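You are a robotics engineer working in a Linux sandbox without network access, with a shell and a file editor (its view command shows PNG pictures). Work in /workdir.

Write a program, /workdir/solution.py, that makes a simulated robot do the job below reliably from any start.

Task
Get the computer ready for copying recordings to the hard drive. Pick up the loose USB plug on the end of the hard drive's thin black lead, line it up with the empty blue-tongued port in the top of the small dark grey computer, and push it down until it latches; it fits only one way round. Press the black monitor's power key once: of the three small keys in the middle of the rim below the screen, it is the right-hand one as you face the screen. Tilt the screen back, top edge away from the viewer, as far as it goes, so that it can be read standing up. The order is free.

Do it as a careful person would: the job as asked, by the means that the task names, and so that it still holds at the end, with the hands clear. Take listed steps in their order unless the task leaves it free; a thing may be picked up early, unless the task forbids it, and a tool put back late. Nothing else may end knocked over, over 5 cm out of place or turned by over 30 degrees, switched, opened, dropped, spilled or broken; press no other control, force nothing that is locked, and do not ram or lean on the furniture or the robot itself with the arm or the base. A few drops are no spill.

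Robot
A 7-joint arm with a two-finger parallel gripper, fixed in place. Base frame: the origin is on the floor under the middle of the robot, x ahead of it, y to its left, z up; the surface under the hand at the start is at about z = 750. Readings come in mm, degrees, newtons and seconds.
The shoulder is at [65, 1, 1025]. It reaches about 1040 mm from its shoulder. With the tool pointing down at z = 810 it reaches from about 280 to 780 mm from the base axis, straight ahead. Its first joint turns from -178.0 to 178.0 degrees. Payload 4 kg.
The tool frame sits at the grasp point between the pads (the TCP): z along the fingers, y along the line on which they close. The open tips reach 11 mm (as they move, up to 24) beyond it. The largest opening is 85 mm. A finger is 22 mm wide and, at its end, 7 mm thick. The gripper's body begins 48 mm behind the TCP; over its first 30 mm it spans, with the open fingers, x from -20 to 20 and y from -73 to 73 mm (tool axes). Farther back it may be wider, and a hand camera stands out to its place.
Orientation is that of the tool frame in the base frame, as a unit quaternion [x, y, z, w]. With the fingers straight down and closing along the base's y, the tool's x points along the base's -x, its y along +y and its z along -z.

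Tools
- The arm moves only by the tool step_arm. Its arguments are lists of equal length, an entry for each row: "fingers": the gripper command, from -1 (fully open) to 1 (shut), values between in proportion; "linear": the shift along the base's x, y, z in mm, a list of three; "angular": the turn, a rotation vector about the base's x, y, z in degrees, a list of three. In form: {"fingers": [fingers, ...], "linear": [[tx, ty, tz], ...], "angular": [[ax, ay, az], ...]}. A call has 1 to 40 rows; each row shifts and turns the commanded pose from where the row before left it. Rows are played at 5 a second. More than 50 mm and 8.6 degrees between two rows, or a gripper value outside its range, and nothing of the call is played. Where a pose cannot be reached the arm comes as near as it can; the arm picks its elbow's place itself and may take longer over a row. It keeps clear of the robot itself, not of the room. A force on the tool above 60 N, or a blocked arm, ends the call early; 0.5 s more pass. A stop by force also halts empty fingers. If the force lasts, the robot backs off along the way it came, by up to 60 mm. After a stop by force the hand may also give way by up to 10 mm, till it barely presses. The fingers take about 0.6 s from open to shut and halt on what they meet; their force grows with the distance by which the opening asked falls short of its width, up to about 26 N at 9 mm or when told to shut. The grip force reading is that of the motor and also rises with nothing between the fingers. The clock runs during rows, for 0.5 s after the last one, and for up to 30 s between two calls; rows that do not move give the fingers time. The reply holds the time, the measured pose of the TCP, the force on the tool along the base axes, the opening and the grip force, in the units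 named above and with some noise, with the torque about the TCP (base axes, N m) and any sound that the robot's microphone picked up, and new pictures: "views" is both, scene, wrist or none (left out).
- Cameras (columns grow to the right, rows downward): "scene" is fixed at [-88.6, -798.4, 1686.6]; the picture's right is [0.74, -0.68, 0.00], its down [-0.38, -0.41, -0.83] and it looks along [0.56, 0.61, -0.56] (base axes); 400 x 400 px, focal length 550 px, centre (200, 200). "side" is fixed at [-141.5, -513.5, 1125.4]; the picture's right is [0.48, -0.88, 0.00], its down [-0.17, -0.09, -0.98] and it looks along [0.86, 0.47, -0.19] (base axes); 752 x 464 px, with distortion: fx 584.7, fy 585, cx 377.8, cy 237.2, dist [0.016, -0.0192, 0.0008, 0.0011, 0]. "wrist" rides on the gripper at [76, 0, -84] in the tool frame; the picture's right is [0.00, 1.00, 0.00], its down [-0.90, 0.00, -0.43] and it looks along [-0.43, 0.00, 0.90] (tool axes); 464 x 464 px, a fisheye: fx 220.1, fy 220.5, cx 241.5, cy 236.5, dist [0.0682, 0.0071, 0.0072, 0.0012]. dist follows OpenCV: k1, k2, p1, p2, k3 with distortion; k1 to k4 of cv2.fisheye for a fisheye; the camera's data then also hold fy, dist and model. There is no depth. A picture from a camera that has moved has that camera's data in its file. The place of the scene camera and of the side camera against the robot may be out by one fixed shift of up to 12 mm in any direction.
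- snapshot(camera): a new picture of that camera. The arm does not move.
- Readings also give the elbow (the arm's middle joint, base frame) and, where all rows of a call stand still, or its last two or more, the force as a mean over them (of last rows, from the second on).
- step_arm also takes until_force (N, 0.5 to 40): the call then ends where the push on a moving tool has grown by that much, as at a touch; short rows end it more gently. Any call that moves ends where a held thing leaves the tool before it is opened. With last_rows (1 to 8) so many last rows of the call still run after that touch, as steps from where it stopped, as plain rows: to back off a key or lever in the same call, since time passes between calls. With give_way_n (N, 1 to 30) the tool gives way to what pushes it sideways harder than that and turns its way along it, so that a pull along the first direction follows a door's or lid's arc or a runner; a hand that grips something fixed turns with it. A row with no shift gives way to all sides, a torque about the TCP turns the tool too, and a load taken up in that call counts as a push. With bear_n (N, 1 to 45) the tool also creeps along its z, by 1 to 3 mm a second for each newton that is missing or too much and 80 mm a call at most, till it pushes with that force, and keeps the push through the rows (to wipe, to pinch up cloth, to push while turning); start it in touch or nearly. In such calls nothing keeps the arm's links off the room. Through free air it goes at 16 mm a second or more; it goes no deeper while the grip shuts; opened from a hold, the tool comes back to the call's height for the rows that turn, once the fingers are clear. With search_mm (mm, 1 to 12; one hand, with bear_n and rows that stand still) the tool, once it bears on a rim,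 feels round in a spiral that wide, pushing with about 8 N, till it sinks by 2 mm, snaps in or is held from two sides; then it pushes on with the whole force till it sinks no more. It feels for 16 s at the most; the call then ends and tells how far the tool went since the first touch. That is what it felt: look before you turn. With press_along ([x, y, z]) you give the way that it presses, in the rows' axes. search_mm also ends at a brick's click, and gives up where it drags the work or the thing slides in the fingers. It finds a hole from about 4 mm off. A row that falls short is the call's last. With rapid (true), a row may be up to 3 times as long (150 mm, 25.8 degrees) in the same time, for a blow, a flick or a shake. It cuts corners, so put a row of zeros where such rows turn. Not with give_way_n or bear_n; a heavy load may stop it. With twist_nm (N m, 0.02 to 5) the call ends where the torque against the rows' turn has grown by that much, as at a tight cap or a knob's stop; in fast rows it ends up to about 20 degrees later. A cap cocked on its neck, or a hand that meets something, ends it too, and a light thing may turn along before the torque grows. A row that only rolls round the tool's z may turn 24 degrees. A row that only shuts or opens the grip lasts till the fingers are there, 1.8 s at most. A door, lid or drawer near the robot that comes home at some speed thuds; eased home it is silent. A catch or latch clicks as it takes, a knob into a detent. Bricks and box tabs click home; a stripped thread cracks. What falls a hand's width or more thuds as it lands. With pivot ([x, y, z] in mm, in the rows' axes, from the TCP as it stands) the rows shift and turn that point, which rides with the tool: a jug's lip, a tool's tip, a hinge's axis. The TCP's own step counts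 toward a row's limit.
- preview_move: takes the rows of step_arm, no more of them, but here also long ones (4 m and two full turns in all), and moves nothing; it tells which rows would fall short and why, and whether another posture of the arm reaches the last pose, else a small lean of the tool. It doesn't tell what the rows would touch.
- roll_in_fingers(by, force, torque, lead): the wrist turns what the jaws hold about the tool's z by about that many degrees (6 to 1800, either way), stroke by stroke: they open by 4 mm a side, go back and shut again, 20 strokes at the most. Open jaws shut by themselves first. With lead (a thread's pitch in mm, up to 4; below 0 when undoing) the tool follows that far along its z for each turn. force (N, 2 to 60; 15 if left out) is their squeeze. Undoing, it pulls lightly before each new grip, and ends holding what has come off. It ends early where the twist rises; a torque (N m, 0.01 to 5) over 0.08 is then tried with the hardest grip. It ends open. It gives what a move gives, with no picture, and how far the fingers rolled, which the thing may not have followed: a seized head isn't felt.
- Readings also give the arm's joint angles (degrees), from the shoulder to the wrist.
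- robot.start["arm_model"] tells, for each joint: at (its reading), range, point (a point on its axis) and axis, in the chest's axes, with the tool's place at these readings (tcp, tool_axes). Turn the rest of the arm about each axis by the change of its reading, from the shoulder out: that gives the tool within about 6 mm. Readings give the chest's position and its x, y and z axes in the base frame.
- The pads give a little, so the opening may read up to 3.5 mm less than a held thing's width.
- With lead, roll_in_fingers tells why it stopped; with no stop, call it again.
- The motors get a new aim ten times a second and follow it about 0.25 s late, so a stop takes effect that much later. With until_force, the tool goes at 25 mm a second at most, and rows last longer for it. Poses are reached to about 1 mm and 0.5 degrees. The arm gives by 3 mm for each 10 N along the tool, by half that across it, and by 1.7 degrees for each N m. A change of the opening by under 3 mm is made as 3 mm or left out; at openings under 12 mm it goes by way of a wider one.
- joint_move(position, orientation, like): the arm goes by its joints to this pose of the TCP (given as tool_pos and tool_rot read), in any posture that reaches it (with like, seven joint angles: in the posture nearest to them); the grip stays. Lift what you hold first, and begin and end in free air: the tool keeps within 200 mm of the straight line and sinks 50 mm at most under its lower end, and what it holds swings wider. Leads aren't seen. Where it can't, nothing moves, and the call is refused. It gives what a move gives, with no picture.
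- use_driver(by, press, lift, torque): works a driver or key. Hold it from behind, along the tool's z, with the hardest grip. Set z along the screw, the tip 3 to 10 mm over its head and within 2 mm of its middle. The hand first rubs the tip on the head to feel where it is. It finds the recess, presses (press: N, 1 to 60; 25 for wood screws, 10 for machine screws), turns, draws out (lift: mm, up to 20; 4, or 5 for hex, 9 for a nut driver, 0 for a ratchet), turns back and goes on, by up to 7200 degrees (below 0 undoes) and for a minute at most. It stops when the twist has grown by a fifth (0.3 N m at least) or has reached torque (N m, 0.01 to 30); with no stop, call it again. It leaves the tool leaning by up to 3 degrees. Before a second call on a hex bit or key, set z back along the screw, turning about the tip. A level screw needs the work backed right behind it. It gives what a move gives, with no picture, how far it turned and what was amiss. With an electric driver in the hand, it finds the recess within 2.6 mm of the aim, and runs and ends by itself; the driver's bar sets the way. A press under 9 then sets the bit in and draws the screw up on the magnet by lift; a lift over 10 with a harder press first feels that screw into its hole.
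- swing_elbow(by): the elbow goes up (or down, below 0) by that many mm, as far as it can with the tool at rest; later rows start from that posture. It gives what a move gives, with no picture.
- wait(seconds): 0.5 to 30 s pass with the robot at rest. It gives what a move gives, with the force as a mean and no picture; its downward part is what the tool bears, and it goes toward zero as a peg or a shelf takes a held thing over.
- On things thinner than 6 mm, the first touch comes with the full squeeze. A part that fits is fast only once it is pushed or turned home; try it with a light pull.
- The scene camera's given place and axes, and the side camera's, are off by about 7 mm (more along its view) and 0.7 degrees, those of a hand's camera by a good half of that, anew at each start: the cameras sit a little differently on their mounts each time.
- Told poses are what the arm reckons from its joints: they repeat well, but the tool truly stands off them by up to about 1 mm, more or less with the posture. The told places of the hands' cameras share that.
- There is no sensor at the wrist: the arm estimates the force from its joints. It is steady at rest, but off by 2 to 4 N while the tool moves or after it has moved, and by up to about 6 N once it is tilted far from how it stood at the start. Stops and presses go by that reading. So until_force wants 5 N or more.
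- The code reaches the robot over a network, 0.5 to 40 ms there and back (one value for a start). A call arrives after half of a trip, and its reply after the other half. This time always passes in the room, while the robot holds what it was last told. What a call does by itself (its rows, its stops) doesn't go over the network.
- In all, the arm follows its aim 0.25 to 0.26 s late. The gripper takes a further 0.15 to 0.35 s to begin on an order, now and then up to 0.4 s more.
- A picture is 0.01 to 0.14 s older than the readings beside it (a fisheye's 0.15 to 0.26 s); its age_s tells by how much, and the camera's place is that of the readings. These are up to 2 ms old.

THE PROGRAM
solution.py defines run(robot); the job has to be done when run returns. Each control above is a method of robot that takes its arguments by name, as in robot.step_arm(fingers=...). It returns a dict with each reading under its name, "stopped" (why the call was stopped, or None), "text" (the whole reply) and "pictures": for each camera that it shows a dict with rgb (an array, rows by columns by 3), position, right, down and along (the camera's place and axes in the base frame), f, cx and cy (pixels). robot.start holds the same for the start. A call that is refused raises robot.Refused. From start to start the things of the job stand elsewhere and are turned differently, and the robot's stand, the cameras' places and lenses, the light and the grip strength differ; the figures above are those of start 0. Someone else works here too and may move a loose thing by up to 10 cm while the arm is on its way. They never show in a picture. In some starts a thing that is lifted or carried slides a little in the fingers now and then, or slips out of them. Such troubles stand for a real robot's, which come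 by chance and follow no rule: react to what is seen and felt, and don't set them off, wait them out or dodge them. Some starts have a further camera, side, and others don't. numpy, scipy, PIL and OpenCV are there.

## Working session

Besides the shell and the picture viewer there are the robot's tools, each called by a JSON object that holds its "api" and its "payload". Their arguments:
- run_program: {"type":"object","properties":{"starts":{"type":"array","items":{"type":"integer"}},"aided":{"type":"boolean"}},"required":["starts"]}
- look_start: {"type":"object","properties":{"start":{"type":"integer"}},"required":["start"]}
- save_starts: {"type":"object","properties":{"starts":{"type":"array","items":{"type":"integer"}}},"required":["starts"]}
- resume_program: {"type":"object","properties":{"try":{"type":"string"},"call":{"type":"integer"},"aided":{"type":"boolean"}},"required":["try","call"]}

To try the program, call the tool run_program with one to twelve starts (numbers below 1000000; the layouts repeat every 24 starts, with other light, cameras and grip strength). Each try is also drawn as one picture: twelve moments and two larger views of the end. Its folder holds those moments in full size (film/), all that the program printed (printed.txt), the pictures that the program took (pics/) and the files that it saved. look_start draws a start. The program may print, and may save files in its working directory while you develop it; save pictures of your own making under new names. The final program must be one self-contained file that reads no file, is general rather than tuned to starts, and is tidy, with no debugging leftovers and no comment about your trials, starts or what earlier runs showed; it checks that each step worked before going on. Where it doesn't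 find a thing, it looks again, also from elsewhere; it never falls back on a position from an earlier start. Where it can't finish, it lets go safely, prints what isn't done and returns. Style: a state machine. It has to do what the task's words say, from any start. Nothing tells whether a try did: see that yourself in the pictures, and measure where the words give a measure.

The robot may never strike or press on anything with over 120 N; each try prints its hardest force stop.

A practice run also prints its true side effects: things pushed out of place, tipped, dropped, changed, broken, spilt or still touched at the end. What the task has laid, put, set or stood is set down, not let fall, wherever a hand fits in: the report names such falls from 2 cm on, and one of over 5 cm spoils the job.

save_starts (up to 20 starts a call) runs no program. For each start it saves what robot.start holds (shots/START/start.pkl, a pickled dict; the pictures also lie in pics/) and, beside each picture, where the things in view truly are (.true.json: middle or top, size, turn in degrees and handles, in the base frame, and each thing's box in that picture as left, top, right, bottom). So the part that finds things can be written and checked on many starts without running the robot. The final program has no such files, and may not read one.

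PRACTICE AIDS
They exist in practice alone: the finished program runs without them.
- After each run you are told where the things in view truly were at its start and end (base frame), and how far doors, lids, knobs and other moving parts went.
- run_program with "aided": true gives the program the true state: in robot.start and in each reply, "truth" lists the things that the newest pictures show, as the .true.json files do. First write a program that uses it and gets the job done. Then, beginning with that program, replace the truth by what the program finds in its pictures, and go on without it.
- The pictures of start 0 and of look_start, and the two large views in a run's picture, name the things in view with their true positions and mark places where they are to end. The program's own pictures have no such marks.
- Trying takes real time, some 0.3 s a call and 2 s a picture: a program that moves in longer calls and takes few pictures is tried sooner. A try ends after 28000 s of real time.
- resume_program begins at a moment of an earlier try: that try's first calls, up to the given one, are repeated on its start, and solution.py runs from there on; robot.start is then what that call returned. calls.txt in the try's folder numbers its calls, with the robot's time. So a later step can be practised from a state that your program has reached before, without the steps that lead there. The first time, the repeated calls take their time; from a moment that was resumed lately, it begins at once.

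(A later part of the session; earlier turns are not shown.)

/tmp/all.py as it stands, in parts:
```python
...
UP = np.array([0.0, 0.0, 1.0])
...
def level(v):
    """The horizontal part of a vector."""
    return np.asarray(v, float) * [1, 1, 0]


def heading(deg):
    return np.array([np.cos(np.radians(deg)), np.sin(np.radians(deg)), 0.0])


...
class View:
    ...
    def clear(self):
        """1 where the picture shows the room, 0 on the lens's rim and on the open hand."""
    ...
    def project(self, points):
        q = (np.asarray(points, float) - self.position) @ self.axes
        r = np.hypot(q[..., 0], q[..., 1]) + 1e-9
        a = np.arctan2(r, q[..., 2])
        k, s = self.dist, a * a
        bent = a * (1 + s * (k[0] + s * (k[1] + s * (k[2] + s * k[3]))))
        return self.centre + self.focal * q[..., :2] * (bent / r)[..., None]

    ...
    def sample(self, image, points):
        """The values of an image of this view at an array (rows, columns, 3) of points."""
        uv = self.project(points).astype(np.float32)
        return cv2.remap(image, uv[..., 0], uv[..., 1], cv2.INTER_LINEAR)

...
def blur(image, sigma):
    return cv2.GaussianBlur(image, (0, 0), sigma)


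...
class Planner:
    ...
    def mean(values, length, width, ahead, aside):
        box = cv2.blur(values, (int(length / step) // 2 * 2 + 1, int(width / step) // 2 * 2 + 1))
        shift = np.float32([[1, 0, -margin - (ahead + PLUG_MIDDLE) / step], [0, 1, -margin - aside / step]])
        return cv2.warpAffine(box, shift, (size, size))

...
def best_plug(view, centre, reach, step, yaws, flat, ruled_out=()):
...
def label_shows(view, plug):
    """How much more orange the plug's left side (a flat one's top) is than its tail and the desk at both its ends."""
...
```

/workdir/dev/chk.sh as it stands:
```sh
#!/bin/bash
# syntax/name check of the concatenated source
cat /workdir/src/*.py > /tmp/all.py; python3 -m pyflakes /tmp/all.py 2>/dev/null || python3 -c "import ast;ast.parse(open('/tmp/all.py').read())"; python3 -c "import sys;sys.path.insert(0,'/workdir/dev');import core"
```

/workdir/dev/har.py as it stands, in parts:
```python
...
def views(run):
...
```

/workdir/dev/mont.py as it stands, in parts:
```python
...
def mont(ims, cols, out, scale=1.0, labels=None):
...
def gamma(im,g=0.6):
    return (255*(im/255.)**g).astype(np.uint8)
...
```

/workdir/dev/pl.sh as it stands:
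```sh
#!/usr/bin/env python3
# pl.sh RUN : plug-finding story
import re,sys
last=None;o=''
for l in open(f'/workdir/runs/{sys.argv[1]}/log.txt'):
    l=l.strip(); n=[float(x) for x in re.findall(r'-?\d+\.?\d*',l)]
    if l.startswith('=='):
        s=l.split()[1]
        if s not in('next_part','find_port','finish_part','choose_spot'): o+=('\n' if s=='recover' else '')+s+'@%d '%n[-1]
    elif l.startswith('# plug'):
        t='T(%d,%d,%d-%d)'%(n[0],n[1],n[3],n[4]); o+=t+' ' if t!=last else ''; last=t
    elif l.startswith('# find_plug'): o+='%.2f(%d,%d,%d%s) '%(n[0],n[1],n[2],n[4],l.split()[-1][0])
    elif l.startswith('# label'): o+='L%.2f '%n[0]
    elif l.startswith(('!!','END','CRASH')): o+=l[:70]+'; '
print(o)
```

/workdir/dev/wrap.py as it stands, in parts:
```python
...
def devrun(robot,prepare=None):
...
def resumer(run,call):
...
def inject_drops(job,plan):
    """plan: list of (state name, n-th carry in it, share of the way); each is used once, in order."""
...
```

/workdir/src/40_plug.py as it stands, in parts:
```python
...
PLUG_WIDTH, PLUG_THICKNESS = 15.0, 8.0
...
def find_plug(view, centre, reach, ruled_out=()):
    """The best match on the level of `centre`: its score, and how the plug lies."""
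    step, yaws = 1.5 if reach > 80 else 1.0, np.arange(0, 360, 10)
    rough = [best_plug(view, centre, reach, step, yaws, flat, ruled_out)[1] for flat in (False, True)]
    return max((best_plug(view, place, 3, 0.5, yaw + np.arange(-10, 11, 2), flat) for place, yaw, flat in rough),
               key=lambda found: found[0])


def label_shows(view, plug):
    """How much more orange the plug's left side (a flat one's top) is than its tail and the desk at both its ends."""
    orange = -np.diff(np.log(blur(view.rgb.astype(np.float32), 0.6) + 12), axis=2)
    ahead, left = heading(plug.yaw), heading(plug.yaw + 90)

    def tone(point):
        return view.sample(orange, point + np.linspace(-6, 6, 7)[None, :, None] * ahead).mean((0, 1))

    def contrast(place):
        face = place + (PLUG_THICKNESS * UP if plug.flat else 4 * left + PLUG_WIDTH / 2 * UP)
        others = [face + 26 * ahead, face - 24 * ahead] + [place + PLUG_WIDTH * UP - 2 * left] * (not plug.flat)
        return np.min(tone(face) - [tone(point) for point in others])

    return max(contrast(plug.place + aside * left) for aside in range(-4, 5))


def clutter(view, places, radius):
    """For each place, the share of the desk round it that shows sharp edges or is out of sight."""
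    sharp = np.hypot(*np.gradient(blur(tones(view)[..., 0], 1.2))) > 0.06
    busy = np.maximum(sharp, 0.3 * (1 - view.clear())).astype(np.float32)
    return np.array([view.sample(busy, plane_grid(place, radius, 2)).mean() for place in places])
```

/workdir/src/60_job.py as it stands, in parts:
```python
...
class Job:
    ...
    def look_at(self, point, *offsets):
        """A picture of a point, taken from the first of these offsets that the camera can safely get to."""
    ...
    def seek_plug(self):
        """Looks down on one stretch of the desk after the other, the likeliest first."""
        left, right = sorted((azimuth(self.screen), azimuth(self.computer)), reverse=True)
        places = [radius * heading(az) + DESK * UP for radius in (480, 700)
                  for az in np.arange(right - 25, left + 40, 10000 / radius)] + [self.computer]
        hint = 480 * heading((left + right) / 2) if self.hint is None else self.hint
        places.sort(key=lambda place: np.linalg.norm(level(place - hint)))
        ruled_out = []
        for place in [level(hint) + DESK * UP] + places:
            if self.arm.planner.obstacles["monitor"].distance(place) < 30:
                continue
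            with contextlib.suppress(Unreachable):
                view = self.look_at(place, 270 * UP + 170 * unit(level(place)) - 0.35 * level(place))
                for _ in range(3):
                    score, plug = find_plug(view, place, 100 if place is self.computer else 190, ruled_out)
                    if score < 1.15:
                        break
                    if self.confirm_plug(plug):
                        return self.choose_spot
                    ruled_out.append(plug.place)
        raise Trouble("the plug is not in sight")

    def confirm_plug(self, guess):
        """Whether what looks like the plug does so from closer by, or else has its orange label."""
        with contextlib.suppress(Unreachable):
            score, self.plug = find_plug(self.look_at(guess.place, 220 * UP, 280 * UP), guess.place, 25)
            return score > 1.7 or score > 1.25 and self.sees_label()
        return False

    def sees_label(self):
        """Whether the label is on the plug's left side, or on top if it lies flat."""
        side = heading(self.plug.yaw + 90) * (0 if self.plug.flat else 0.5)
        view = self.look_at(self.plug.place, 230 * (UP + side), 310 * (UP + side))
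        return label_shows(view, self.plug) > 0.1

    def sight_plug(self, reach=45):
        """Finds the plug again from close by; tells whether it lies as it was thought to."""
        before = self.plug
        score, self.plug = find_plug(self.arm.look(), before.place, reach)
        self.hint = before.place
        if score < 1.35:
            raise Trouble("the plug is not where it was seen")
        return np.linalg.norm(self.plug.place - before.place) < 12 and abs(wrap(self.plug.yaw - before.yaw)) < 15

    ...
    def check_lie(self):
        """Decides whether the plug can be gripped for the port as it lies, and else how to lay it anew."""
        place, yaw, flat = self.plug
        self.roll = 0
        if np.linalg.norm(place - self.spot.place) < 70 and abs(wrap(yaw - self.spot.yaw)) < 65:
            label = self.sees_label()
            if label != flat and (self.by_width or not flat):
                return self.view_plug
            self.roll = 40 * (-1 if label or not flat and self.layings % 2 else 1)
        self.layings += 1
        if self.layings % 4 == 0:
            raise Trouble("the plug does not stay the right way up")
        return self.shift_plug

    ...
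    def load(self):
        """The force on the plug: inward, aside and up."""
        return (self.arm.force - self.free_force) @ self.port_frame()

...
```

View /workdir/runs/046_start5/film.png

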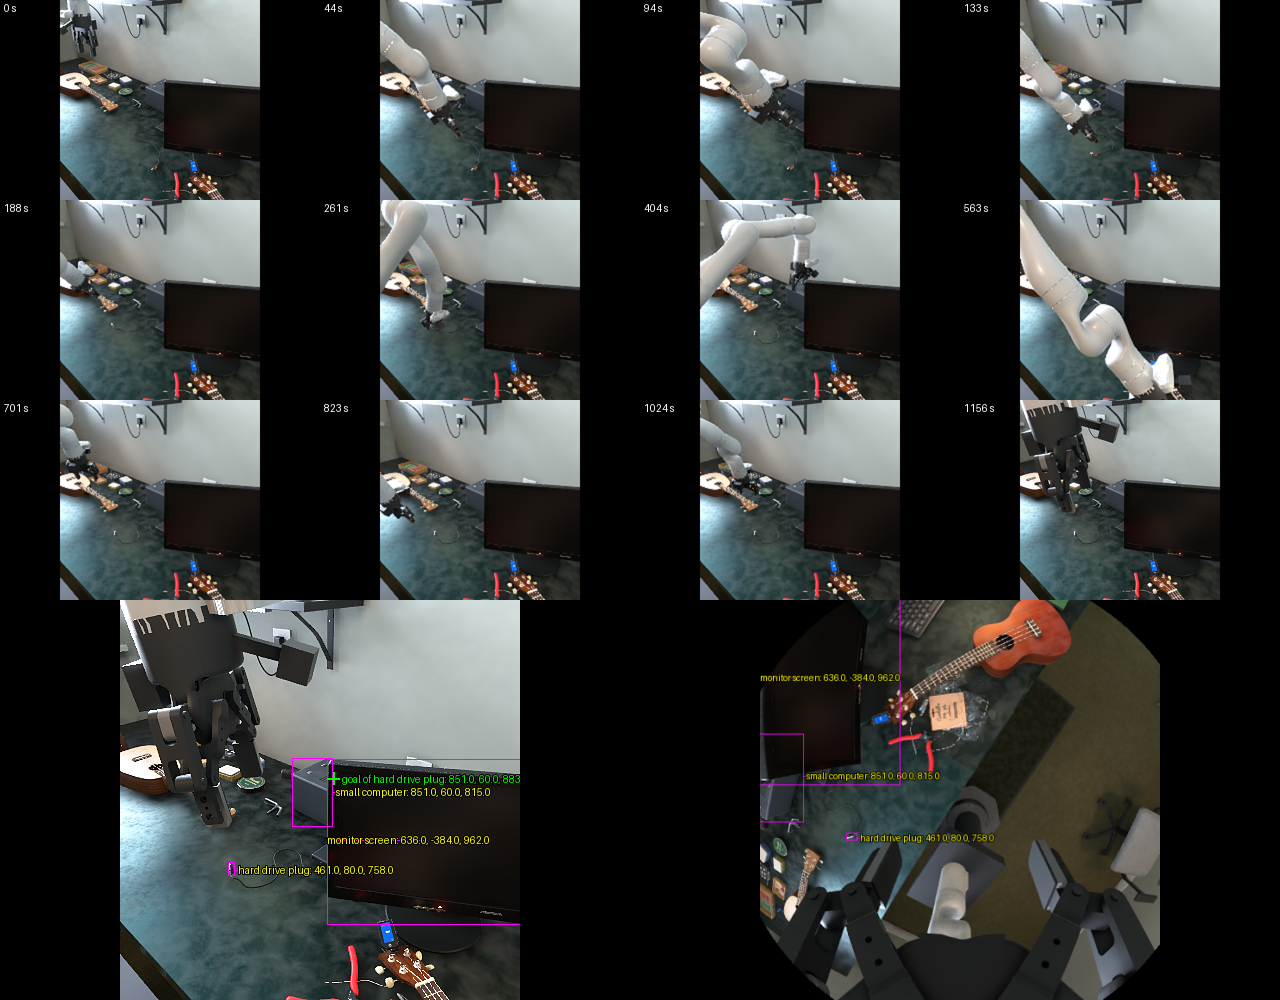

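```bash
cd /workdir && cat dev/har.py dev/vm.py dev/t20.py; python3 - <<'E'
import sys; sys.path.insert(0,'dev')
from har import *
V=views('046_start5')
print(len(V)); print([(i,getattr(v,'name',None)) for i,v in enumerate(V)][:5])
E
```

```text
"""Dev harness: logs every call, records views."""
import sys,pickle,os; sys.path.insert(0,'/workdir/dev')
import numpy as np
SKIP=('time','tool_pos','tool_rot','contact_force','ft_torque','opening','finger_force','joint angles','elbow','chest position','chest axes',"joints allow a turn about the tool's z of",'mean force')
def LOG(*a):
    with open('log.txt','a') as f: print(*a,file=f)
class Spy:
    def __init__(s,r): s.r=r; s.start=r.start; s.Refused=r.Refused; s.n=0; s.last=r.start; s.T={t['name']:t for t in r.start.get('truth',[])}
    def __getattr__(s,k):
        f=getattr(s.r,k)
        def g(**a):
            l=f(**a)
            if k=='preview_move': return l
            s.n+=1
            for t in l.get('truth',[]): s.T[t['name']]=t
            if 'tool_pos' in l:
                s.last=l
                ex=[x for x in l['text'].split('\n') if x.split(':')[0] not in SKIP and 'picture' not in x]
                LOG(s.n,k[:5],l['time'],l['tool_pos'],'F',l['contact_force'],'o',l['opening'],l['finger_force'],'q',[round(x) for x in l['joint angles']],l['stopped'] or '',ex or '','PIC' if l.get('pictures') else '')
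            return l
        return g
def keep(v,tag,spy=None):
    with open('views.pkl','ab') as f: pickle.dump((tag,v.rgb,v.focal,v.centre,v.dist,v.position,v.axes,dict(spy.T) if spy else {},v.tcp,v.tool),f)
    return v
def views(run):
    import core; out=[]
    with open(f'/workdir/runs/{run}/views.pkl','rb') as f:
        while True:
            try: t=pickle.load(f)
            except EOFError: return out
            v=core.View.__new__(core.View); v.tag,v.rgb,v.focal,v.centre,v.dist,v.position,v.axes,v.T=t[:8]; out.append(v)
            v.picture=dict(rgb=v.rgb,f=v.focal[0],fy=v.focal[1],cx=v.centre[0]+.5,cy=v.centre[1]+.5,dist=v.dist)
            if len(t)>8: v.tcp,v.tool=t[8:]; continue
            if os.path.exists(f'/workdir/runs/{run}/mount.pkl'):
                m=pickle.load(open(f'/workdir/runs/{run}/mount.pkl','rb')); v.tool=v.axes@m[1].T; v.tcp=v.position-v.tool@m[0]; v.mount=m

DATA=[f'033_start{s}' for s in (96,100,101,105,108,113,114,116,118,143)]
def truth_of(run):
    import geo; return geo.truth(int(run.split('start')[1])%24)
import sys; sys.path.insert(0,'/workdir/dev')
from har import *; from mont import *
# vm.py run first last cols scale [crop x0 x1 y0 y1]
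vs=views(sys.argv[1])[int(sys.argv[2]):int(sys.argv[3])]
c=[int(x) for x in sys.argv[6:10]] or [0,464,0,464]
mont([gamma(v.rgb[c[2]:c[3],c[0]:c[1],::-1],.65) for v in vs],int(sys.argv[4]),'/workdir/view/a.png',float(sys.argv[5]),[v.tag for v in vs])
# scores of edge / flat hypotheses: true and best false, in kept views
import sys; sys.path.insert(0,'/workdir/dev')
from har import *; from core import *
np.set_printoptions(precision=0,suppress=True)
run=sys.argv[1]
for i in map(int,sys.argv[2:]):
    v=views(run)[i]; t=v.T['hard drive plug']; p=level(t['centre'])+DESK*UP
    hit=v.position+v.axes[:,2]*(DESK-v.position[2])/v.axes[2,2]; Y=np.arange(0,360,10); o=[]
    for flat in (False,True):
        s,g=best_plug(v,p,12,1,Y,flat); s,g=best_plug(v,g.place,3,.5,g.yaw+np.arange(-10,11,2),flat)
        f,h=best_plug(v,hit,190,1.5,Y,flat,[p]); f,h=best_plug(v,h.place,3,.5,h.yaw+np.arange(-10,11,2),flat)
        o.append(f'true {s:.2f} y{g.yaw} lab {label_shows(v,g):.2f} false {f:.2f} {h.place[:2]}')
    print(i,v.tag,t['foot_top_z'][1],round(np.linalg.norm(v.position-p)),' | '.join(o))
129
[(0, None), (1, None), (2, None), (3, None), (4, None)]
```

```bash
cd /workdir && cat dev/mont.py; cat > dev/crop.py <<'E'
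# crop.py RUN tagfilter first last : crops round the true plug
import sys; sys.path.insert(0,'/workdir/dev')
from har import *; from mont import *
V=views(sys.argv[1]); ims=[];names=[]
idx=[int(x) for x in sys.argv[2:]]
for i in idx:
    v=V[i]; p=np.array(v.T['hard drive plug']['centre']); u,w=np.rint(v.project(p)).astype(int); r=36
    im=np.pad(v.rgb,((r,r),(r,r),(0,0)))[w:w+2*r,u:u+2*r,::-1]
    ims.append(gamma(im,.75)); names.append(f'{i} {v.tag} {np.linalg.norm(v.position-p):.0f}')
mont(ims,4,'/workdir/view/a.png',4,names)
E
python3 - <<'E'
import sys; sys.path.insert(0,'dev')
from har import *
V=views('046_start5')
print(' '.join(f'{i}:{v.tag}' for i,v in enumerate(V[:45])))
E
```

```text
import sys, cv2, numpy as np
def mont(ims, cols, out, scale=1.0, labels=None):
    ims=[cv2.resize(i,None,fx=scale,fy=scale,interpolation=cv2.INTER_CUBIC if scale>1 else cv2.INTER_AREA) for i in ims]
    h=max(i.shape[0] for i in ims); w=max(i.shape[1] for i in ims)
    rows=(len(ims)+cols-1)//cols
    M=np.zeros((rows*h,cols*w,3),np.uint8)
    for k,i in enumerate(ims):
        if i.ndim==2: i=cv2.cvtColor(i,cv2.COLOR_GRAY2BGR)
        i=i.copy()
        if labels: cv2.putText(i,str(labels[k]),(3,14),0,0.5,(0,255,255),1)
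        M[k//cols*h:k//cols*h+i.shape[0],k%cols*w:k%cols*w+i.shape[1]]=i
    cv2.imwrite(out,M)
def gamma(im,g=0.6):
    return (255*(im/255.)**g).astype(np.uint8)
if __name__=='__main__':
    for cam in ['scene','wrist','side']:
        for j in range(2):
            ss=range(12*j,12*j+12)
            mont([cv2.imread(f'shots/{s}/pics/000_{cam}.png') for s in ss],4 if cam!='side' else 3,f'view/{cam}{j}.png',1.0 if cam!='side' else 0.8,list(ss))
0:survey 1:survey 2:survey 3:survey 4:find_port 5:find_port 6:seek_plug 7:seek_plug 8:choose_spot 9:shift_plug 10:seek_plug 11:seek_plug 12:shift_plug 13:seek_plug 14:seek_plug 15:shift_plug 16:shift_plug 17:check_lie 18:seek_plug 19:seek_plug 20:check_lie 21:shift_plug 22:shift_plug 23:check_lie 24:view_plug 25:seek_plug 26:seek_plug 27:check_lie 28:view_plug 29:seek_plug 30:seek_plug 31:check_lie 32:view_plug 33:seek_plug 34:seek_plug 35:seek_plug 36:seek_plug 37:seek_plug 38:seek_plug 39:seek_plug 40:seek_plug 41:seek_plug 42:seek_plug 43:seek_plug 44:seek_plug
```

```bash
cd /workdir && python3 dev/crop.py 046_start5 16 17 20 22 23 24 27 31 33 36 37 38
```

```text
(no output)
```

View /workdir/view/a.png

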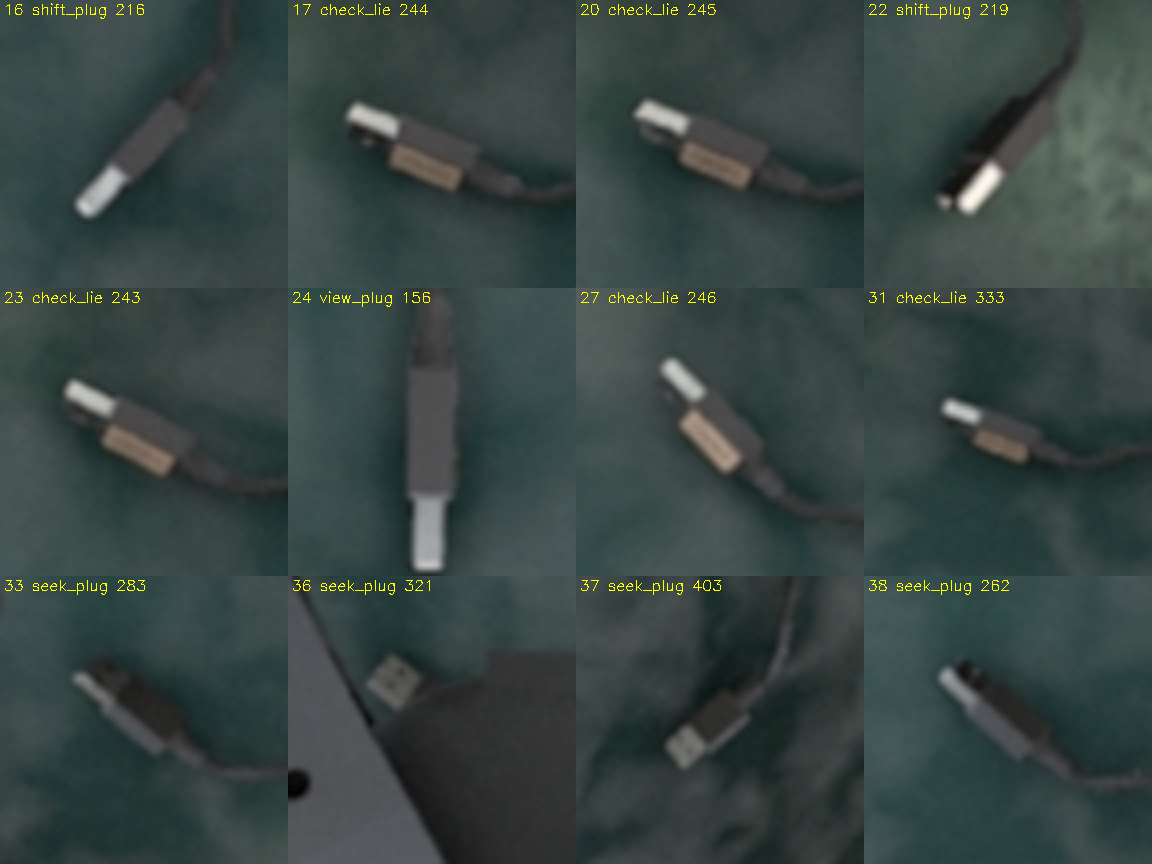

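```bash
cd /workdir && grep -h '# label' runs/*/log.txt | awk '{printf "%s ",$3}' | cut -c1-600; echo; cat > dev/t22.py <<'E'
# collect label views: (view, plug) from logs
import sys,glob,re,pickle; sys.path.insert(0,'/workdir/dev')
from har import *; from core import *
out=[]
for f in sorted(glob.glob('/workdir/runs/0[34]*/views.pkl')):
    run=f.split('/')[-2]
    try: V=views(run)
    except Exception as e: continue
    for i,v in enumerate(V):
        t=v.T.get('hard drive plug')
        if not t or t['foot_top_z'][1]>770 or not hasattr(v,'tcp'): continue
        p=level(t['centre'])+DESK*UP; d=np.linalg.norm(v.position-p)
        if d>360: continue
        uv=v.project(p).astype(int)
        if not(20<uv[0]<440 and 20<uv[1]<440) or v.clear()[uv[1],uv[0]]<1: continue
        flat=t['foot_top_z'][1]<761
        s,g=best_plug(v,p,10,1,np.arange(0,360,10),flat); s,g=best_plug(v,g.place,3,.5,g.yaw+np.arange(-10,11,2),flat)
        w=v.position-p; side=np.degrees(np.arctan2(w@heading(g.yaw+90),w[2]))
        out.append((run,i,v.tag,s,tuple(g),side,d,t['foot_top_z'][1]))
pickle.dump(out,open('/workdir/dev/labelviews.pkl','wb')); print(len(out))
E
time python3 dev/t22.py
```

```text
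0.32 -0.05 0.0 -0.01 -0.03 -0.23 0.0 -0.1 0.01 -0.09 0.02 0.0 -0.04 -0.15 0.01 -0.07 -0.0 0.02 -0.16 0.02 0.02 -0.03 -0.31 -0.08 0.01 0.0 -0.09 -0.07 -0.22 -0.09 0.28 0.3 0.31 0.32 0.27 -0.07 0.32 0.29 0.33 0.04 -1.07 0.02 -1.23 0.04 0.03 -1.21 0.03 -1.03 0.03 0.03 -0.05 0.03 -0.1 -0.01 -0.16 -0.95 -0.14 -0.02 0.37 0.29 0.33 -0.09 -0.01 -0.01 -0.04 -0.16 -0.07 -0.67 -0.01 -0.09 -0.0 -0.04 -0.04 -0.79 -0.08 0.01 -0.06 -0.07 -0.7 -0.08 0.0 -0.03 -0.04 -0.65 -0.01 -0.08 0.0 -0.04 -0.91 -0.0 -0.08 0.0 -0.24 -0.59 -0.09 -0.0 -0.02 -0.04 -0.07 0.32 0.09 0.08 0.1 0.12 0.11 0.0 -0.02 -0.04 -0.0 -0.05 

276
real	0m28.738s
user	0m28.314s
sys	0m0.555s
```

```bash
cd /workdir && cat > dev/t23.py <<'E'
import sys,pickle; sys.path.insert(0,'/workdir/dev')
from har import *; from core import *
np.set_printoptions(precision=2,suppress=True,linewidth=200)
L=pickle.load(open('/workdir/dev/labelviews.pkl','rb')); C={}
for run,i,tag,s,g,side,d,top in L:
    if side<15 or top<764 or top>765.5: continue
    v=C.setdefault(run,views(run))[i]; plug=Plug(*g)
    lg=np.log(blur(v.rgb.astype(np.float32),.6)+12); im=np.dstack([-np.diff(lg,axis=2),lg.mean(2)])
    ahead,left=heading(plug.yaw),heading(plug.yaw+90)
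    tone=lambda p: v.sample(im,p+np.linspace(-6,6,7)[None,:,None]*ahead).mean((0,1))
    best=max(((tone(plug.place+(a+4)*left+7.5*UP)[0],a) for a in range(-4,5)))[1]
    f=plug.place+(best+4)*left+7.5*UP
    print(run[:3],run[9:],i,f's{s:.1f} side{side:.0f} L{label_shows(v,plug):.2f}',tone(f),tone(f+26*ahead),tone(f-24*ahead),tone(f+7.5*UP-6*left))
E
python3 dev/t23.py | cut -c1-150 | awk 'NR%2==1 || /^046/' | head -50
```

```text
033 100 6 s1.2 side49 L0.16 [0.26 0.08 3.74] [-0.27 -0.08  4.46] [-0.29 -0.08  5.26] [-0.09 -0.08  5.16]
033 101 6 s1.2 side49 L0.25 [0.24 0.21 3.73] [-0.23 -0.04  4.26] [-0.28 -0.06  5.  ] [-0.08 -0.06  4.91]
033 105 6 s0.5 side45 L0.16 [0.17 0.11 3.7 ] [-0.18 -0.06  4.02] [-0.31 -0.09  4.83] [-0.01 -0.05  4.58]
033 108 6 s1.1 side49 L0.21 [0.26 0.18 4.  ] [-0.2  -0.03  4.52] [-0.23 -0.03  5.27] [-0.03 -0.04  5.2 ]
033 113 6 s1.2 side49 L0.24 [0.17 0.15 4.26] [-0.22 -0.09  4.22] [-0.29 -0.17  4.73] [-0.08 -0.13  4.79]
033 116 6 s1.0 side49 L0.18 [0.38 0.18 4.26] [-0.04  0.    4.71] [-0.07  0.    5.45] [ 0.1  -0.01  5.4 ]
033 118 6 s1.1 side48 L0.24 [0.22 0.16 3.73] [-0.25 -0.08  4.26] [-0.29 -0.09  4.96] [-0.08 -0.09  4.97]
033 143 7 s1.5 side23 L0.22 [0.26 0.24 4.63] [-0.24  0.01  4.13] [-0.25  0.03  3.72] [-0.05 -0.04  4.67]
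033 96 7 s1.4 side28 L0.27 [0.26 0.3  4.51] [-0.23  0.02  4.19] [-0.34  0.03  3.8 ] [-0.03 -0.02  4.69]
039 2 7 s1.5 side23 L0.21 [0.22 0.23 4.41] [-0.23 -0.01  4.  ] [-0.41  0.01  3.44] [-0.04 -0.06  4.28]
040 0 7 s1.6 side28 L0.31 [0.3  0.3  4.46] [-0.29 -0.01  4.06] [-0.32 -0.01  4.01] [-0.06 -0.05  4.72]
040 12 7 s1.2 side30 L0.33 [0.31 0.34 4.48] [-0.24  0.01  4.35] [-0.35  0.01  4.17] [-0.05 -0.02  4.97]
040 3 8 s1.7 side32 L0.23 [0.18 0.22 4.76] [-0.26 -0.08  4.18] [-0.47 -0.07  3.81] [-0.05 -0.09  4.4 ]
043 1 8 s1.8 side23 L0.24 [0.23 0.2  4.36] [-0.28 -0.07  4.23] [-0.44 -0.04  3.57] [-0.06 -0.13  4.34]
043 17 7 s1.5 side22 L0.23 [0.22 0.27 4.38] [-0.26  0.03  4.14] [-0.42  0.04  3.62] [-0.03 -0.04  4.27]
043 18 6 s0.9 side31 L-0.10 [-0.08 -0.06  3.83] [-0.22  0.02  3.6 ] [-0.14 -0.03  3.96] [ 0.03 -0.    4.16]
043 18 8 s1.7 side30 L0.33 [0.32 0.3  4.56] [-0.26 -0.05  4.12] [-0.39 -0.03  3.89] [-0.06 -0.09  4.57]
043 20 21 s1.7 side23 L0.31 [0.29 0.29 4.59] [-0.23 -0.03  4.14] [-0.42 -0.02  3.74] [-0.04 -0.09  4.5 ]
043 20 34 s1.7 side23 L0.31 [0.3  0.29 4.65] [-0.23 -0.04  4.23] [-0.42 -0.02  3.78] [-0.04 -0.08  4.52]
043 20 58 s1.7 side23 L0.30 [0.29 0.28 4.52] [-0.21 -0.03  4.22] [-0.43 -0.02  3.72] [-0.04 -0.09  4.45]
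043 20 72 s1.7 side23 L0.30 [0.29 0.29 4.62] [-0.25 -0.04  4.13] [-0.42 -0.01  3.75] [-0.04 -0.09  4.51]
043 20 97 s1.7 side23 L0.31 [0.28 0.29 4.56] [-0.24 -0.03  4.11] [-0.43 -0.02  3.68] [-0.04 -0.09  4.43]
043 20 110 s0.9 side49 L0.14 [0.2  0.04 3.85] [-0.22 -0.11  4.68] [-0.24 -0.1   5.27] [-0.06 -0.11  5.16]
043 22 23 s1.5 side23 L0.30 [0.26 0.29 4.36] [-0.28 -0.    4.22] [-0.41 -0.01  3.62] [-0.07 -0.05  4.63]
043 23 7 s1.2 side28 L0.26 [0.22 0.22 4.2 ] [-0.27 -0.04  4.41] [-0.4  -0.04  4.05] [-0.05 -0.06  4.96]
043 9 7 s2.1 side21 L0.27 [0.23 0.28 4.5 ] [-0.37 -0.    3.99] [-0.43  0.01  3.77] [-0.1  -0.07  4.36]
046 5 17 s1.6 side26 L0.09 [0.16 0.16 4.4 ] [-0.31  0.08  3.75] [-0.25  0.03  3.61] [-0.01 -0.    4.1 ]
046 5 20 s1.6 side26 L0.08 [0.17 0.15 4.41] [-0.26  0.07  3.89] [-0.25  0.03  3.64] [-0.03  0.    4.06]
046 5 23 s1.5 side25 L0.08 [0.15 0.15 4.49] [-0.25  0.07  3.96] [-0.22  0.02  3.9 ] [-0.   -0.01  4.09]
046 5 27 s1.7 side25 L0.11 [0.14 0.14 4.81] [-0.12  0.03  4.31] [-0.26  0.02  3.89] [-0.01 -0.01  4.11]
046 5 31 s1.7 side26 L0.10 [0.16 0.13 4.41] [-0.2   0.03  3.89] [-0.33  0.03  3.45] [-0.06 -0.01  3.99]
```

```bash
cd /workdir && cat > dev/t24.py <<'E'
import sys,pickle,re; sys.path.insert(0,'/workdir/dev')
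from har import *; from core import *; import core
np.set_printoptions(precision=2,suppress=True,linewidth=200)
L=pickle.load(open('/workdir/dev/labelviews.pkl','rb')); C={}
def new(view,plug,sgn=1):
    orange = -np.diff(np.log(blur(view.rgb.astype(np.float32), 0.6) + 12), axis=2)
    ahead, left = heading(plug.yaw), sgn*heading(plug.yaw + 90)
    def tone(point):
        return view.sample(orange, point + np.linspace(-6, 6, 7)[None, :, None] * ahead).mean((0, 1))
    def contrast(place):
        face = place + (PLUG_THICKNESS * UP if plug.flat else 4 * left + PLUG_WIDTH / 2 * UP)
        casing = face - 16*ahead if plug.flat else place + PLUG_WIDTH * UP - 2 * left
        return min(np.min(tone(face) - tone(casing)), *[np.mean(tone(face) - tone(face + s * ahead)) for s in (26, -24)])
    return max(contrast(plug.place + aside * left) for aside in range(-4, 5))
pos=[];neg=[]
for run,i,tag,s,g,side,d,top in L:
    if abs(side)<15 or abs(side)>40 or top<764 or top>765.5 or s<1.1: continue
    v=C.setdefault(run,views(run))[i]
    (pos if side>0 else neg).append(new(v,Plug(*g),np.sign(side)))
print('pos',np.sort(pos)); print('neg',np.sort(neg))
# false candidates from logs
fs=[]
for run in ['043_start20','046_start5','043_start22','043_start5']:
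    V=C.setdefault(run,views(run)); k=-1; last=None
    for l in open(f'/workdir/runs/{run}/log.txt'):
        if l.rstrip().endswith('PIC'): k+=1
        if '# find_plug' in l:
            n=[float(x) for x in re.findall(r'-?\d+\.?\d*',l)]
            last=Plug(np.array(n[1:4]),n[4],'flat' in l)
        if '# label' in l:
            v=V[k]; t=np.array(v.T['hard drive plug']['centre'])
            if np.linalg.norm(level(t-last.place))>30: fs.append(new(v,last))
print('false',np.sort(fs))
E
python3 dev/t24.py
```

```text
pos [0.14 0.15 0.15 0.16 0.16 0.22 0.23 0.24 0.26 0.26 0.27 0.27 0.27 0.27 0.28 0.28 0.28 0.29 0.29 0.29 0.29 0.32 0.32 0.32 0.32 0.33 0.33 0.33 0.33 0.33 0.33 0.34 0.34 0.34 0.34 0.34 0.35 0.35 0.35
 0.36 0.36 0.38 0.39 0.4 ]
neg [-0.11 -0.11 -0.1  -0.1  -0.1  -0.09 -0.09 -0.08 -0.08 -0.08 -0.08 -0.07 -0.06 -0.05 -0.05 -0.05]
false [-0.97 -0.55 -0.53 -0.47 -0.44 -0.4  -0.39 -0.35 -0.29 -0.29 -0.27 -0.25 -0.11 -0.09 -0.07 -0.07 -0.05 -0.05 -0.05 -0.04 -0.04 -0.03 -0.03 -0.03 -0.03 -0.03 -0.02 -0.02 -0.02 -0.02 -0.02 -0.02 -0.02
 -0.01 -0.01 -0.01 -0.01 -0.01 -0.01  0.01  0.01  0.04  0.04  0.05  0.05  0.05  0.05  0.05  0.05  0.05  0.05  0.05  0.05  0.05  0.06  0.06]
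```

```bash
cd /workdir && python3 - <<'E'
import pickle
L=pickle.load(open('dev/labelviews.pkl','rb'))
for run,i,tag,s,g,side,d,top in L:
    if top>765.5 or top<764: print(run,i,tag,f'{s:.2f} yaw {g[1]:.0f} flat {g[2]} side {side:.0f} d {d:.0f} top {top}')
E
```

```text
034_start10 15 seek_plug 1.92 yaw 22 flat True side -16 d 288 top 758.0
034_start10 16 seek_plug 1.74 yaw 24 flat True side 28 d 285 top 758.0
034_start10 17 seek_plug 1.83 yaw 24 flat True side 20 d 293 top 758.0
034_start10 18 seek_plug 0.99 yaw 22 flat True side -8 d 297 top 758.0
034_start10 34 seek_plug 1.89 yaw 24 flat True side -15 d 288 top 758.0
034_start10 35 seek_plug 1.82 yaw 24 flat True side 20 d 293 top 758.0
034_start10 36 seek_plug 0.92 yaw 22 flat True side -7 d 297 top 758.0
034_start10 50 seek_plug 1.90 yaw 22 flat True side -16 d 288 top 758.0
034_start10 51 seek_plug 1.74 yaw 24 flat True side 20 d 293 top 758.0
034_start10 52 seek_plug 0.97 yaw 18 flat True side -6 d 297 top 758.0
034_start10 66 seek_plug 1.86 yaw 22 flat True side -16 d 287 top 758.0
034_start10 67 seek_plug 1.82 yaw 24 flat True side 20 d 293 top 758.0
034_start10 68 seek_plug 0.93 yaw 26 flat True side -9 d 297 top 758.0
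034_start10 77 seek_plug -0.85 yaw 36 flat True side -16 d 289 top 758.0
034_start10 86 seek_plug 1.93 yaw 24 flat True side -15 d 287 top 758.0
034_start10 87 seek_plug 1.85 yaw 24 flat True side 20 d 293 top 758.0
034_start10 88 seek_plug 0.90 yaw 30 flat True side -11 d 297 top 758.0
034_start10 103 seek_plug 1.89 yaw 24 flat True side -15 d 288 top 758.0
034_start10 104 seek_plug 1.74 yaw 24 flat True side 20 d 293 top 758.0
034_start10 105 seek_plug 0.97 yaw 24 flat True side -8 d 297 top 758.0
034_start10 113 seek_plug -0.97 yaw 340 flat True side 13 d 290 top 758.0
034_start10 122 seek_plug 1.92 yaw 22 flat True side -16 d 288 top 758.0
034_start10 123 seek_plug 1.79 yaw 24 flat True side 20 d 293 top 758.0
034_start10 124 seek_plug 0.88 yaw 16 flat True side -5 d 298 top 758.0
037_start10 0 seek_plug 1.26 yaw 80 flat False side -0 d 286 top 762.0
037_start10 1 seek_plug 0.88 yaw 86 flat False side 26 d 300 top 762.0
037_start10 2 seek_plug 0.90 yaw 80 flat False side 17 d 291 top 762.0
037_start10 3 seek_plug 0.86 yaw 90 flat False side -24 d 298 top 762.0
043_start5 10 shift_plug 1.90 yaw 84 flat False side -1 d 224 top 766.0
043_start5 11 view_plug 2.25 yaw 84 flat False side 0 d 164 top 766.0
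043_start5 13 seek_plug 1.81 yaw 320 flat False side -12 d 275 top 766.0
043_start5 14 seek_plug 1.22 yaw 314 flat False side 29 d 280 top 766.0
043_start5 15 seek_plug 1.76 yaw 316 flat False side 8 d 289 top 766.0
043_start5 16 seek_plug 1.12 yaw 290 flat False side 27 d 301 top 766.0
043_start5 23 seek_plug 1.85 yaw 318 flat False side -3 d 258 top 766.0
043_start5 33 seek_plug 1.79 yaw 320 flat False side -12 d 275 top 766.0
043_start5 34 seek_plug 1.17 yaw 308 flat False side 29 d 280 top 766.0
043_start5 35 seek_plug 1.72 yaw 314 flat False side 7 d 289 top 766.0
043_start5 36 seek_plug 1.16 yaw 290 flat False side 27 d 302 top 766.0
043_start5 50 seek_plug 1.77 yaw 320 flat False side -12 d 275 top 766.0
043_start5 51 seek_plug 1.25 yaw 314 flat False side 29 d 280 top 766.0
043_start5 52 seek_plug 1.71 yaw 314 flat False side 7 d 289 top 766.0
043_start5 53 seek_plug 1.07 yaw 290 flat False side 27 d 301 top 766.0
043_start5 58 seek_plug 1.80 yaw 318 flat False side -4 d 257 top 766.0
043_start5 67 seek_plug 1.77 yaw 320 flat False side -12 d 275 top 766.0
043_start5 68 seek_plug 1.20 yaw 314 flat False side 29 d 279 top 766.0
043_start5 69 seek_plug 1.79 yaw 316 flat False side 8 d 289 top 766.0
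043_start5 70 seek_plug 1.10 yaw 290 flat False side 27 d 301 top 766.0
043_start5 85 seek_plug 1.75 yaw 322 flat False side -13 d 275 top 766.0
043_start5 86 seek_plug 1.23 yaw 316 flat False side 29 d 280 top 766.0
043_start5 87 seek_plug 1.62 yaw 314 flat False side 7 d 289 top 766.0
043_start5 88 seek_plug 1.11 yaw 290 flat False side 27 d 301 top 766.0
043_start5 102 seek_plug 1.80 yaw 322 flat False side -13 d 275 top 766.0
043_start5 103 seek_plug 1.23 yaw 316 flat False side 29 d 280 top 766.0
043_start5 104 seek_plug 1.65 yaw 316 flat False side 7 d 289 top 766.0
043_start5 105 seek_plug 1.13 yaw 290 flat False side 27 d 302 top 766.0
043_start5 118 seek_plug 1.80 yaw 320 flat False side -12 d 275 top 766.0
043_start5 119 seek_plug 1.18 yaw 314 flat False side 29 d 280 top 766.0
043_start5 120 seek_plug 1.70 yaw 312 flat False side 6 d 289 top 766.0
043_start5 121 seek_plug 1.14 yaw 290 flat False side 27 d 302 top 766.0
046_start5 33 seek_plug 1.13 yaw 52 flat False side -23 d 291 top 767.0
046_start5 36 seek_plug -0.77 yaw 210 flat False side 31 d 328 top 767.0
046_start5 38 seek_plug 1.49 yaw 50 flat False side -9 d 270 top 767.0
046_start5 39 seek_plug 1.49 yaw 50 flat False side -2 d 216 top 767.0
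046_start5 40 seek_plug 1.65 yaw 52 flat False side 27 d 343 top 767.0
046_start5 41 seek_plug -0.64 yaw 120 flat False side -32 d 315 top 767.0
046_start5 46 seek_plug 1.65 yaw 68 flat False side -18 d 342 top 767.0
046_start5 48 seek_plug 1.57 yaw 54 flat False side 20 d 297 top 767.0
046_start5 58 seek_plug 1.08 yaw 50 flat False side -22 d 290 top 767.0
046_start5 61 seek_plug 1.35 yaw 54 flat False side -2 d 216 top 767.0
046_start5 62 seek_plug 1.89 yaw 54 flat False side 27 d 252 top 767.0
046_start5 64 seek_plug -0.74 yaw -8 flat False side -13 d 327 top 767.0
046_start5 65 seek_plug 1.48 yaw 50 flat False side -9 d 270 top 767.0
046_start5 66 seek_plug -0.50 yaw 122 flat False side -32 d 314 top 767.0
046_start5 69 seek_plug 1.68 yaw 70 flat False side -16 d 342 top 767.0
046_start5 72 seek_plug 1.59 yaw 54 flat False side 20 d 297 top 767.0
046_start5 82 seek_plug 1.09 yaw 50 flat False side -22 d 290 top 767.0
046_start5 85 seek_plug -0.94 yaw -6 flat False side -14 d 327 top 767.0
046_start5 86 seek_plug 1.49 yaw 50 flat False side -9 d 270 top 767.0
046_start5 87 seek_plug 1.43 yaw 48 flat False side -2 d 216 top 767.0
046_start5 88 seek_plug 1.63 yaw 54 flat False side 26 d 343 top 767.0
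046_start5 89 seek_plug -0.92 yaw 122 flat False side -32 d 315 top 767.0
046_start5 94 seek_plug 1.61 yaw 68 flat False side -18 d 342 top 767.0
046_start5 95 seek_plug 1.55 yaw 54 flat False side 19 d 297 top 767.0
046_start5 104 seek_plug 1.11 yaw 50 flat False side -22 d 290 top 767.0
046_start5 105 seek_plug 1.42 yaw 48 flat False side -1 d 216 top 767.0
046_start5 106 seek_plug 1.94 yaw 54 flat False side 27 d 252 top 767.0
046_start5 107 seek_plug -0.90 yaw -4 flat False side -16 d 327 top 767.0
046_start5 109 seek_plug 1.45 yaw 50 flat False side -9 d 270 top 767.0
046_start5 110 seek_plug -0.59 yaw 120 flat False side -32 d 314 top 767.0
046_start5 115 seek_plug 1.68 yaw 66 flat False side -19 d 342 top 767.0
046_start5 117 seek_plug 1.56 yaw 54 flat False side 20 d 297 top 767.0
```

```bash
cd /workdir && python3 - <<'E'
p='src/40_plug.py'; s=open(p).read()
old=s[s.index('def label_shows'):s.index('def clutter')]
new='''def label_shows(view, plug):
    """How much more orange the plug's left side (a flat one's top) is than its casing and the desk at its ends."""
    orange = -np.diff(np.log(blur(view.rgb.astype(np.float32), 0.6) + 12), axis=2)
    ahead, left = heading(plug.yaw), heading(plug.yaw + 90)

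    def tone(point):
        return view.sample(orange, point + np.linspace(-6, 6, 7)[None, :, None] * ahead).mean((0, 1))

    def contrast(place):
        face = place + (PLUG_THICKNESS * UP if plug.flat else 4 * left + PLUG_WIDTH / 2 * UP)
        casing = face - 16 * ahead if plug.flat else place + PLUG_WIDTH * UP - 2 * left
        return min(*(tone(face) - tone(casing)), *(np.mean(tone(face) - tone(face + s * ahead)) for s in (26, -24)))

    return max(contrast(plug.place + aside * left) for aside in range(-4, 5))


'''
s=s.replace(old,new); open(p,'w').write(s)
p='src/60_job.py'; s=open(p).read()
old=s[s.index('    def confirm_plug'):s.index('    def sight_plug')]
new='''    def confirm_plug(self, guess):
        """Whether what looks like the plug does so from closer by or from its side, or has its orange label."""
        with contextlib.suppress(Unreachable):
            score, self.plug = find_plug(self.look_at(guess.place, 220 * UP, 280 * UP), guess.place, 25)
            if not 1.25 < score < 1.7:
                return score > 1.25
            view = self.look_for_label()
            return label_shows(view, self.plug) > 0.1 or find_plug(view, self.plug.place, 10)[0] > 1.7
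        return False

    def look_for_label(self):
        """A picture of the plug's left side, or of its top if it lies flat."""
        side = heading(self.plug.yaw + 90) * (0 if self.plug.flat else 0.5)
        return self.look_at(self.plug.place, 230 * (UP + side), 310 * (UP + side))

'''
s=s.replace(old,new)
s=s.replace("            label = self.sees_label()\n","            label = label_shows(self.look_for_label(), self.plug) > 0.06\n")
s=s.replace("        if score < 1.35:\n","        if score < 1.15:\n")
open(p,'w').write(s)
E
cat > solution.py <<'E'
import sys; sys.path.insert(0,'/workdir/dev')
from wrap import *
def prep(job):
    st=resumer('046_start5',183)(job)
    inject_drops(job,[('bring_plug',3,1)])
    return st
def run(robot): devrun(robot,prep)
E
dev/chk.sh
```

```text
(no output)
```

{"api": "resume_program", "payload": {"try": "046_start5", "call": 183, "aided": true}}

```text
start 5: the program ran to its end; ended at 964 s after 236 calls; force stops 0; side effects: none; picture: runs/047_start5/film.png
truly, at the start (base frame, mm): hard drive plug middle [442.0, -209.0, 757.0], turned 33.0 degrees; small computer middle [851.0, 60.0, 815.0], turned 178.0 degrees; monitor screen middle [636.0, -384.0, 962.0], turned to 0.0 degrees (shut -15.0, open 4.0)
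truly, at the end (base frame, mm): hard drive plug middle [487.0, 139.0, 759.0], turned 163.0 degrees; small computer middle [851.0, 60.0, 815.0], turned 178.0 degrees; monitor screen middle [636.0, -384.0, 962.0], turned to 0.0 degrees (shut -15.0, open 4.0)
truly, parts that move: monitor screen turns from -15 (shut) to 4 (open) degrees: 0 at the start, 0 to 0 on the way, 0 at the end; capo lever turns from 0 (shut) to -24 (open) degrees: 0 at the start, 0 to 0 on the way, 0 at the end; pliers handle turns from 0 (shut) to 62 (open) degrees: -0 at the start, -0 to -0 on the way, -0 at the end; tuner display turns from -150 (shut) to 150 (open) degrees: -0 at the start, -0 to -0 on the way, -0 at the end; mahogany ukulele c string tuning peg turns from 0 (shut) to 360 (open) degrees: -0 at the start, -0 to -0 on the way, -0 at the end; tuner clip lever turns from -3 (shut) to 20 (open) degrees: -3.3 at the start, -3.3 to -3.3 on the way, -3.3 at the end; mahogany ukulele g string tuning peg turns from 0 (shut) to 360 (open) degrees: -0 at the start, -0 to -0 on the way, -0 at the end; mahogany ukulele e string tuning peg turns from 0 (shut) to 360 (open) degrees: -0 at the start, -0 to -0 on the way, -0 at the end
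seek_plug the plug is not in sight
shift_plug the plug is not where it was seen
seek_plug the plug is not in sight
seek_plug the plug is not in sight
END ['the plug is not latched in its port']
```

```bash
cd /workdir && dev/pl.sh 047_start5 | cut -c1-700; python3 - <<'E'
import sys; sys.path.insert(0,'dev')
from har import *
V=views('047_start5')
print(' '.join(f'{i}:{v.tag[:5]}' for i,v in enumerate(V[:50])))
E
```

```text
seek_plug@0 T(461,80,750-767) 1.27(724,180,202e) 1.17(731,186,202e) 1.10(467,79,68e) 1.14(658,-34,188e) 1.41(465,80,68e) 1.47(459,83,48e) L-0.02 1.65(459,84,52e) 1.03(627,-54,76e) 1.20(630,319,74f) 1.08(631,303,280f) 1.19(717,215,198e) 1.21(721,217,198e) 1.21(657,-29,188e) 1.21(657,-35,186e) 1.13(406,-305,148e) 0.87(557,279,116f) 0.76(885,130,170e) 1.16(555,310,104f) 1.15(550,309,96f) 0.97(553,277,104f) 1.22(402,-316,146e) 1.15(400,-317,144e) 1.18(575,-303,38e) 0.63(566,-307,32e) 0.95(474,-377,134f) 0.95(644,304,90f) 1.54(658,-379,320e) 1.44(638,-353,110e) 1.20(361,-351,110f) 0.56(369,-358,330f) 1.11(377,-382,258f) 0.89(397,-808,220e) !! seek_plug the plug is not in sight; 
recover@59 seek_plug@63 1.20(724,180,202e) 1.05(731,185,198e) 1.20(463,80,56f) 1.49(460,81,56e) L-0.01 1.92(457,84,54e) check_lie@74 shift_plug@74 1.60(457,81,50e) T(496,138,750-768) 1.20(495,138,80e) check_lie@91 L-0.02 shift_plug@94 1.40(494,137,82e) T(487,139,749-768) 0.93(488,138,84e) !! shift_plug the plug is not where it was seen; 
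recover@111 seek_plug@115 1.28(486,140,80e) 1.40(486,140,80e) L0.01 1.64(483,140,80e) 1.02(639,349,284f) 0.91(606,262,10e) 0.99(557,281,116f) 1.24(727,185,202e) 1.10(732,186,200e) 1.18(630,318,76f) 1.05(629,304,284f) 1.13(623,339,334f) 1.25(552,310,100f) 1.17(550,309,96f) 0.93(561,330,196f) 1.09(722,-76,82e) 1.30(408,-306,150e) 1.05(403,-317,146e) 0.88(601,-143,182e) 0.98(644,305,90f) 0.84(884,129,170e) 1.14(575,-302,38e) 1.33(391,-323,144e) 1.06(401,-319,144e) 1.06(460,-309,64f) 1.59(658,-378,318e) 1.27(362,-350,110f) 0.48(369,-358,328f) 1.22(638,-353,112e) 0.86(396,-810,222e) !! seek_plug the plug is not in sight; 
recover@168 seek_plug@172 1.33(487,140,80e) 1.31(486,140,80e) L0.01 1.67(483,140,80e) 1.00(639,349,284f) 0.93(606,262,10e) 0.92(560,282,130f) 1.24(630,319,76f) 1.07(631,304,280f) 1.17(728,186,202e) 1.11(723,209,180e) 1.21(718,215,198e) 1.16(721,217,198e) 1.18(553,309,100f) 1.19(550,308,96f) 1.11(751,259,76f) 1.30(723,-72,278e) 1.20(724,-77,90e) 0.91(618,38,26e) 1.12(406,-305,148e) 0.91(644,305,90f) 0.82(883,126,154e) 0.98(391,-402,134e) 1.30(392,-324,144e) 1.08(401,-319,144e) 1.05(377,-381,258f) 1.59(657,-379,320e) 1.32(638,-353,110e) 1.24(361,-350,112f) 0.64(329,-350,232e) 0.89(393,-814,224e) !! seek_plug the plug is not in sight; 
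recover@230 withdraw@234 END ['the plug is not latched in its port']; 
0:seek_ 1:seek_ 2:seek_ 3:seek_ 4:seek_ 5:seek_ 6:seek_ 7:seek_ 8:seek_ 9:seek_ 10:seek_ 11:seek_ 12:seek_ 13:seek_ 14:seek_ 15:seek_ 16:seek_ 17:seek_ 18:seek_ 19:seek_ 20:seek_ 21:seek_ 22:seek_ 23:seek_ 24:seek_ 25:seek_ 26:seek_ 27:shift 28:shift 29:check 30:shift 31:shift 32:seek_ 33:seek_ 34:seek_ 35:seek_ 36:seek_ 37:seek_ 38:seek_ 39:seek_ 40:seek_ 41:seek_ 42:seek_ 43:seek_ 44:seek_ 45:seek_ 46:seek_ 47:seek_ 48:seek_ 49:seek_
```

```bash
cd /workdir && python3 dev/crop.py 047_start5 25 26 27 28 29 30 31 34
```

```text
(no output)
```

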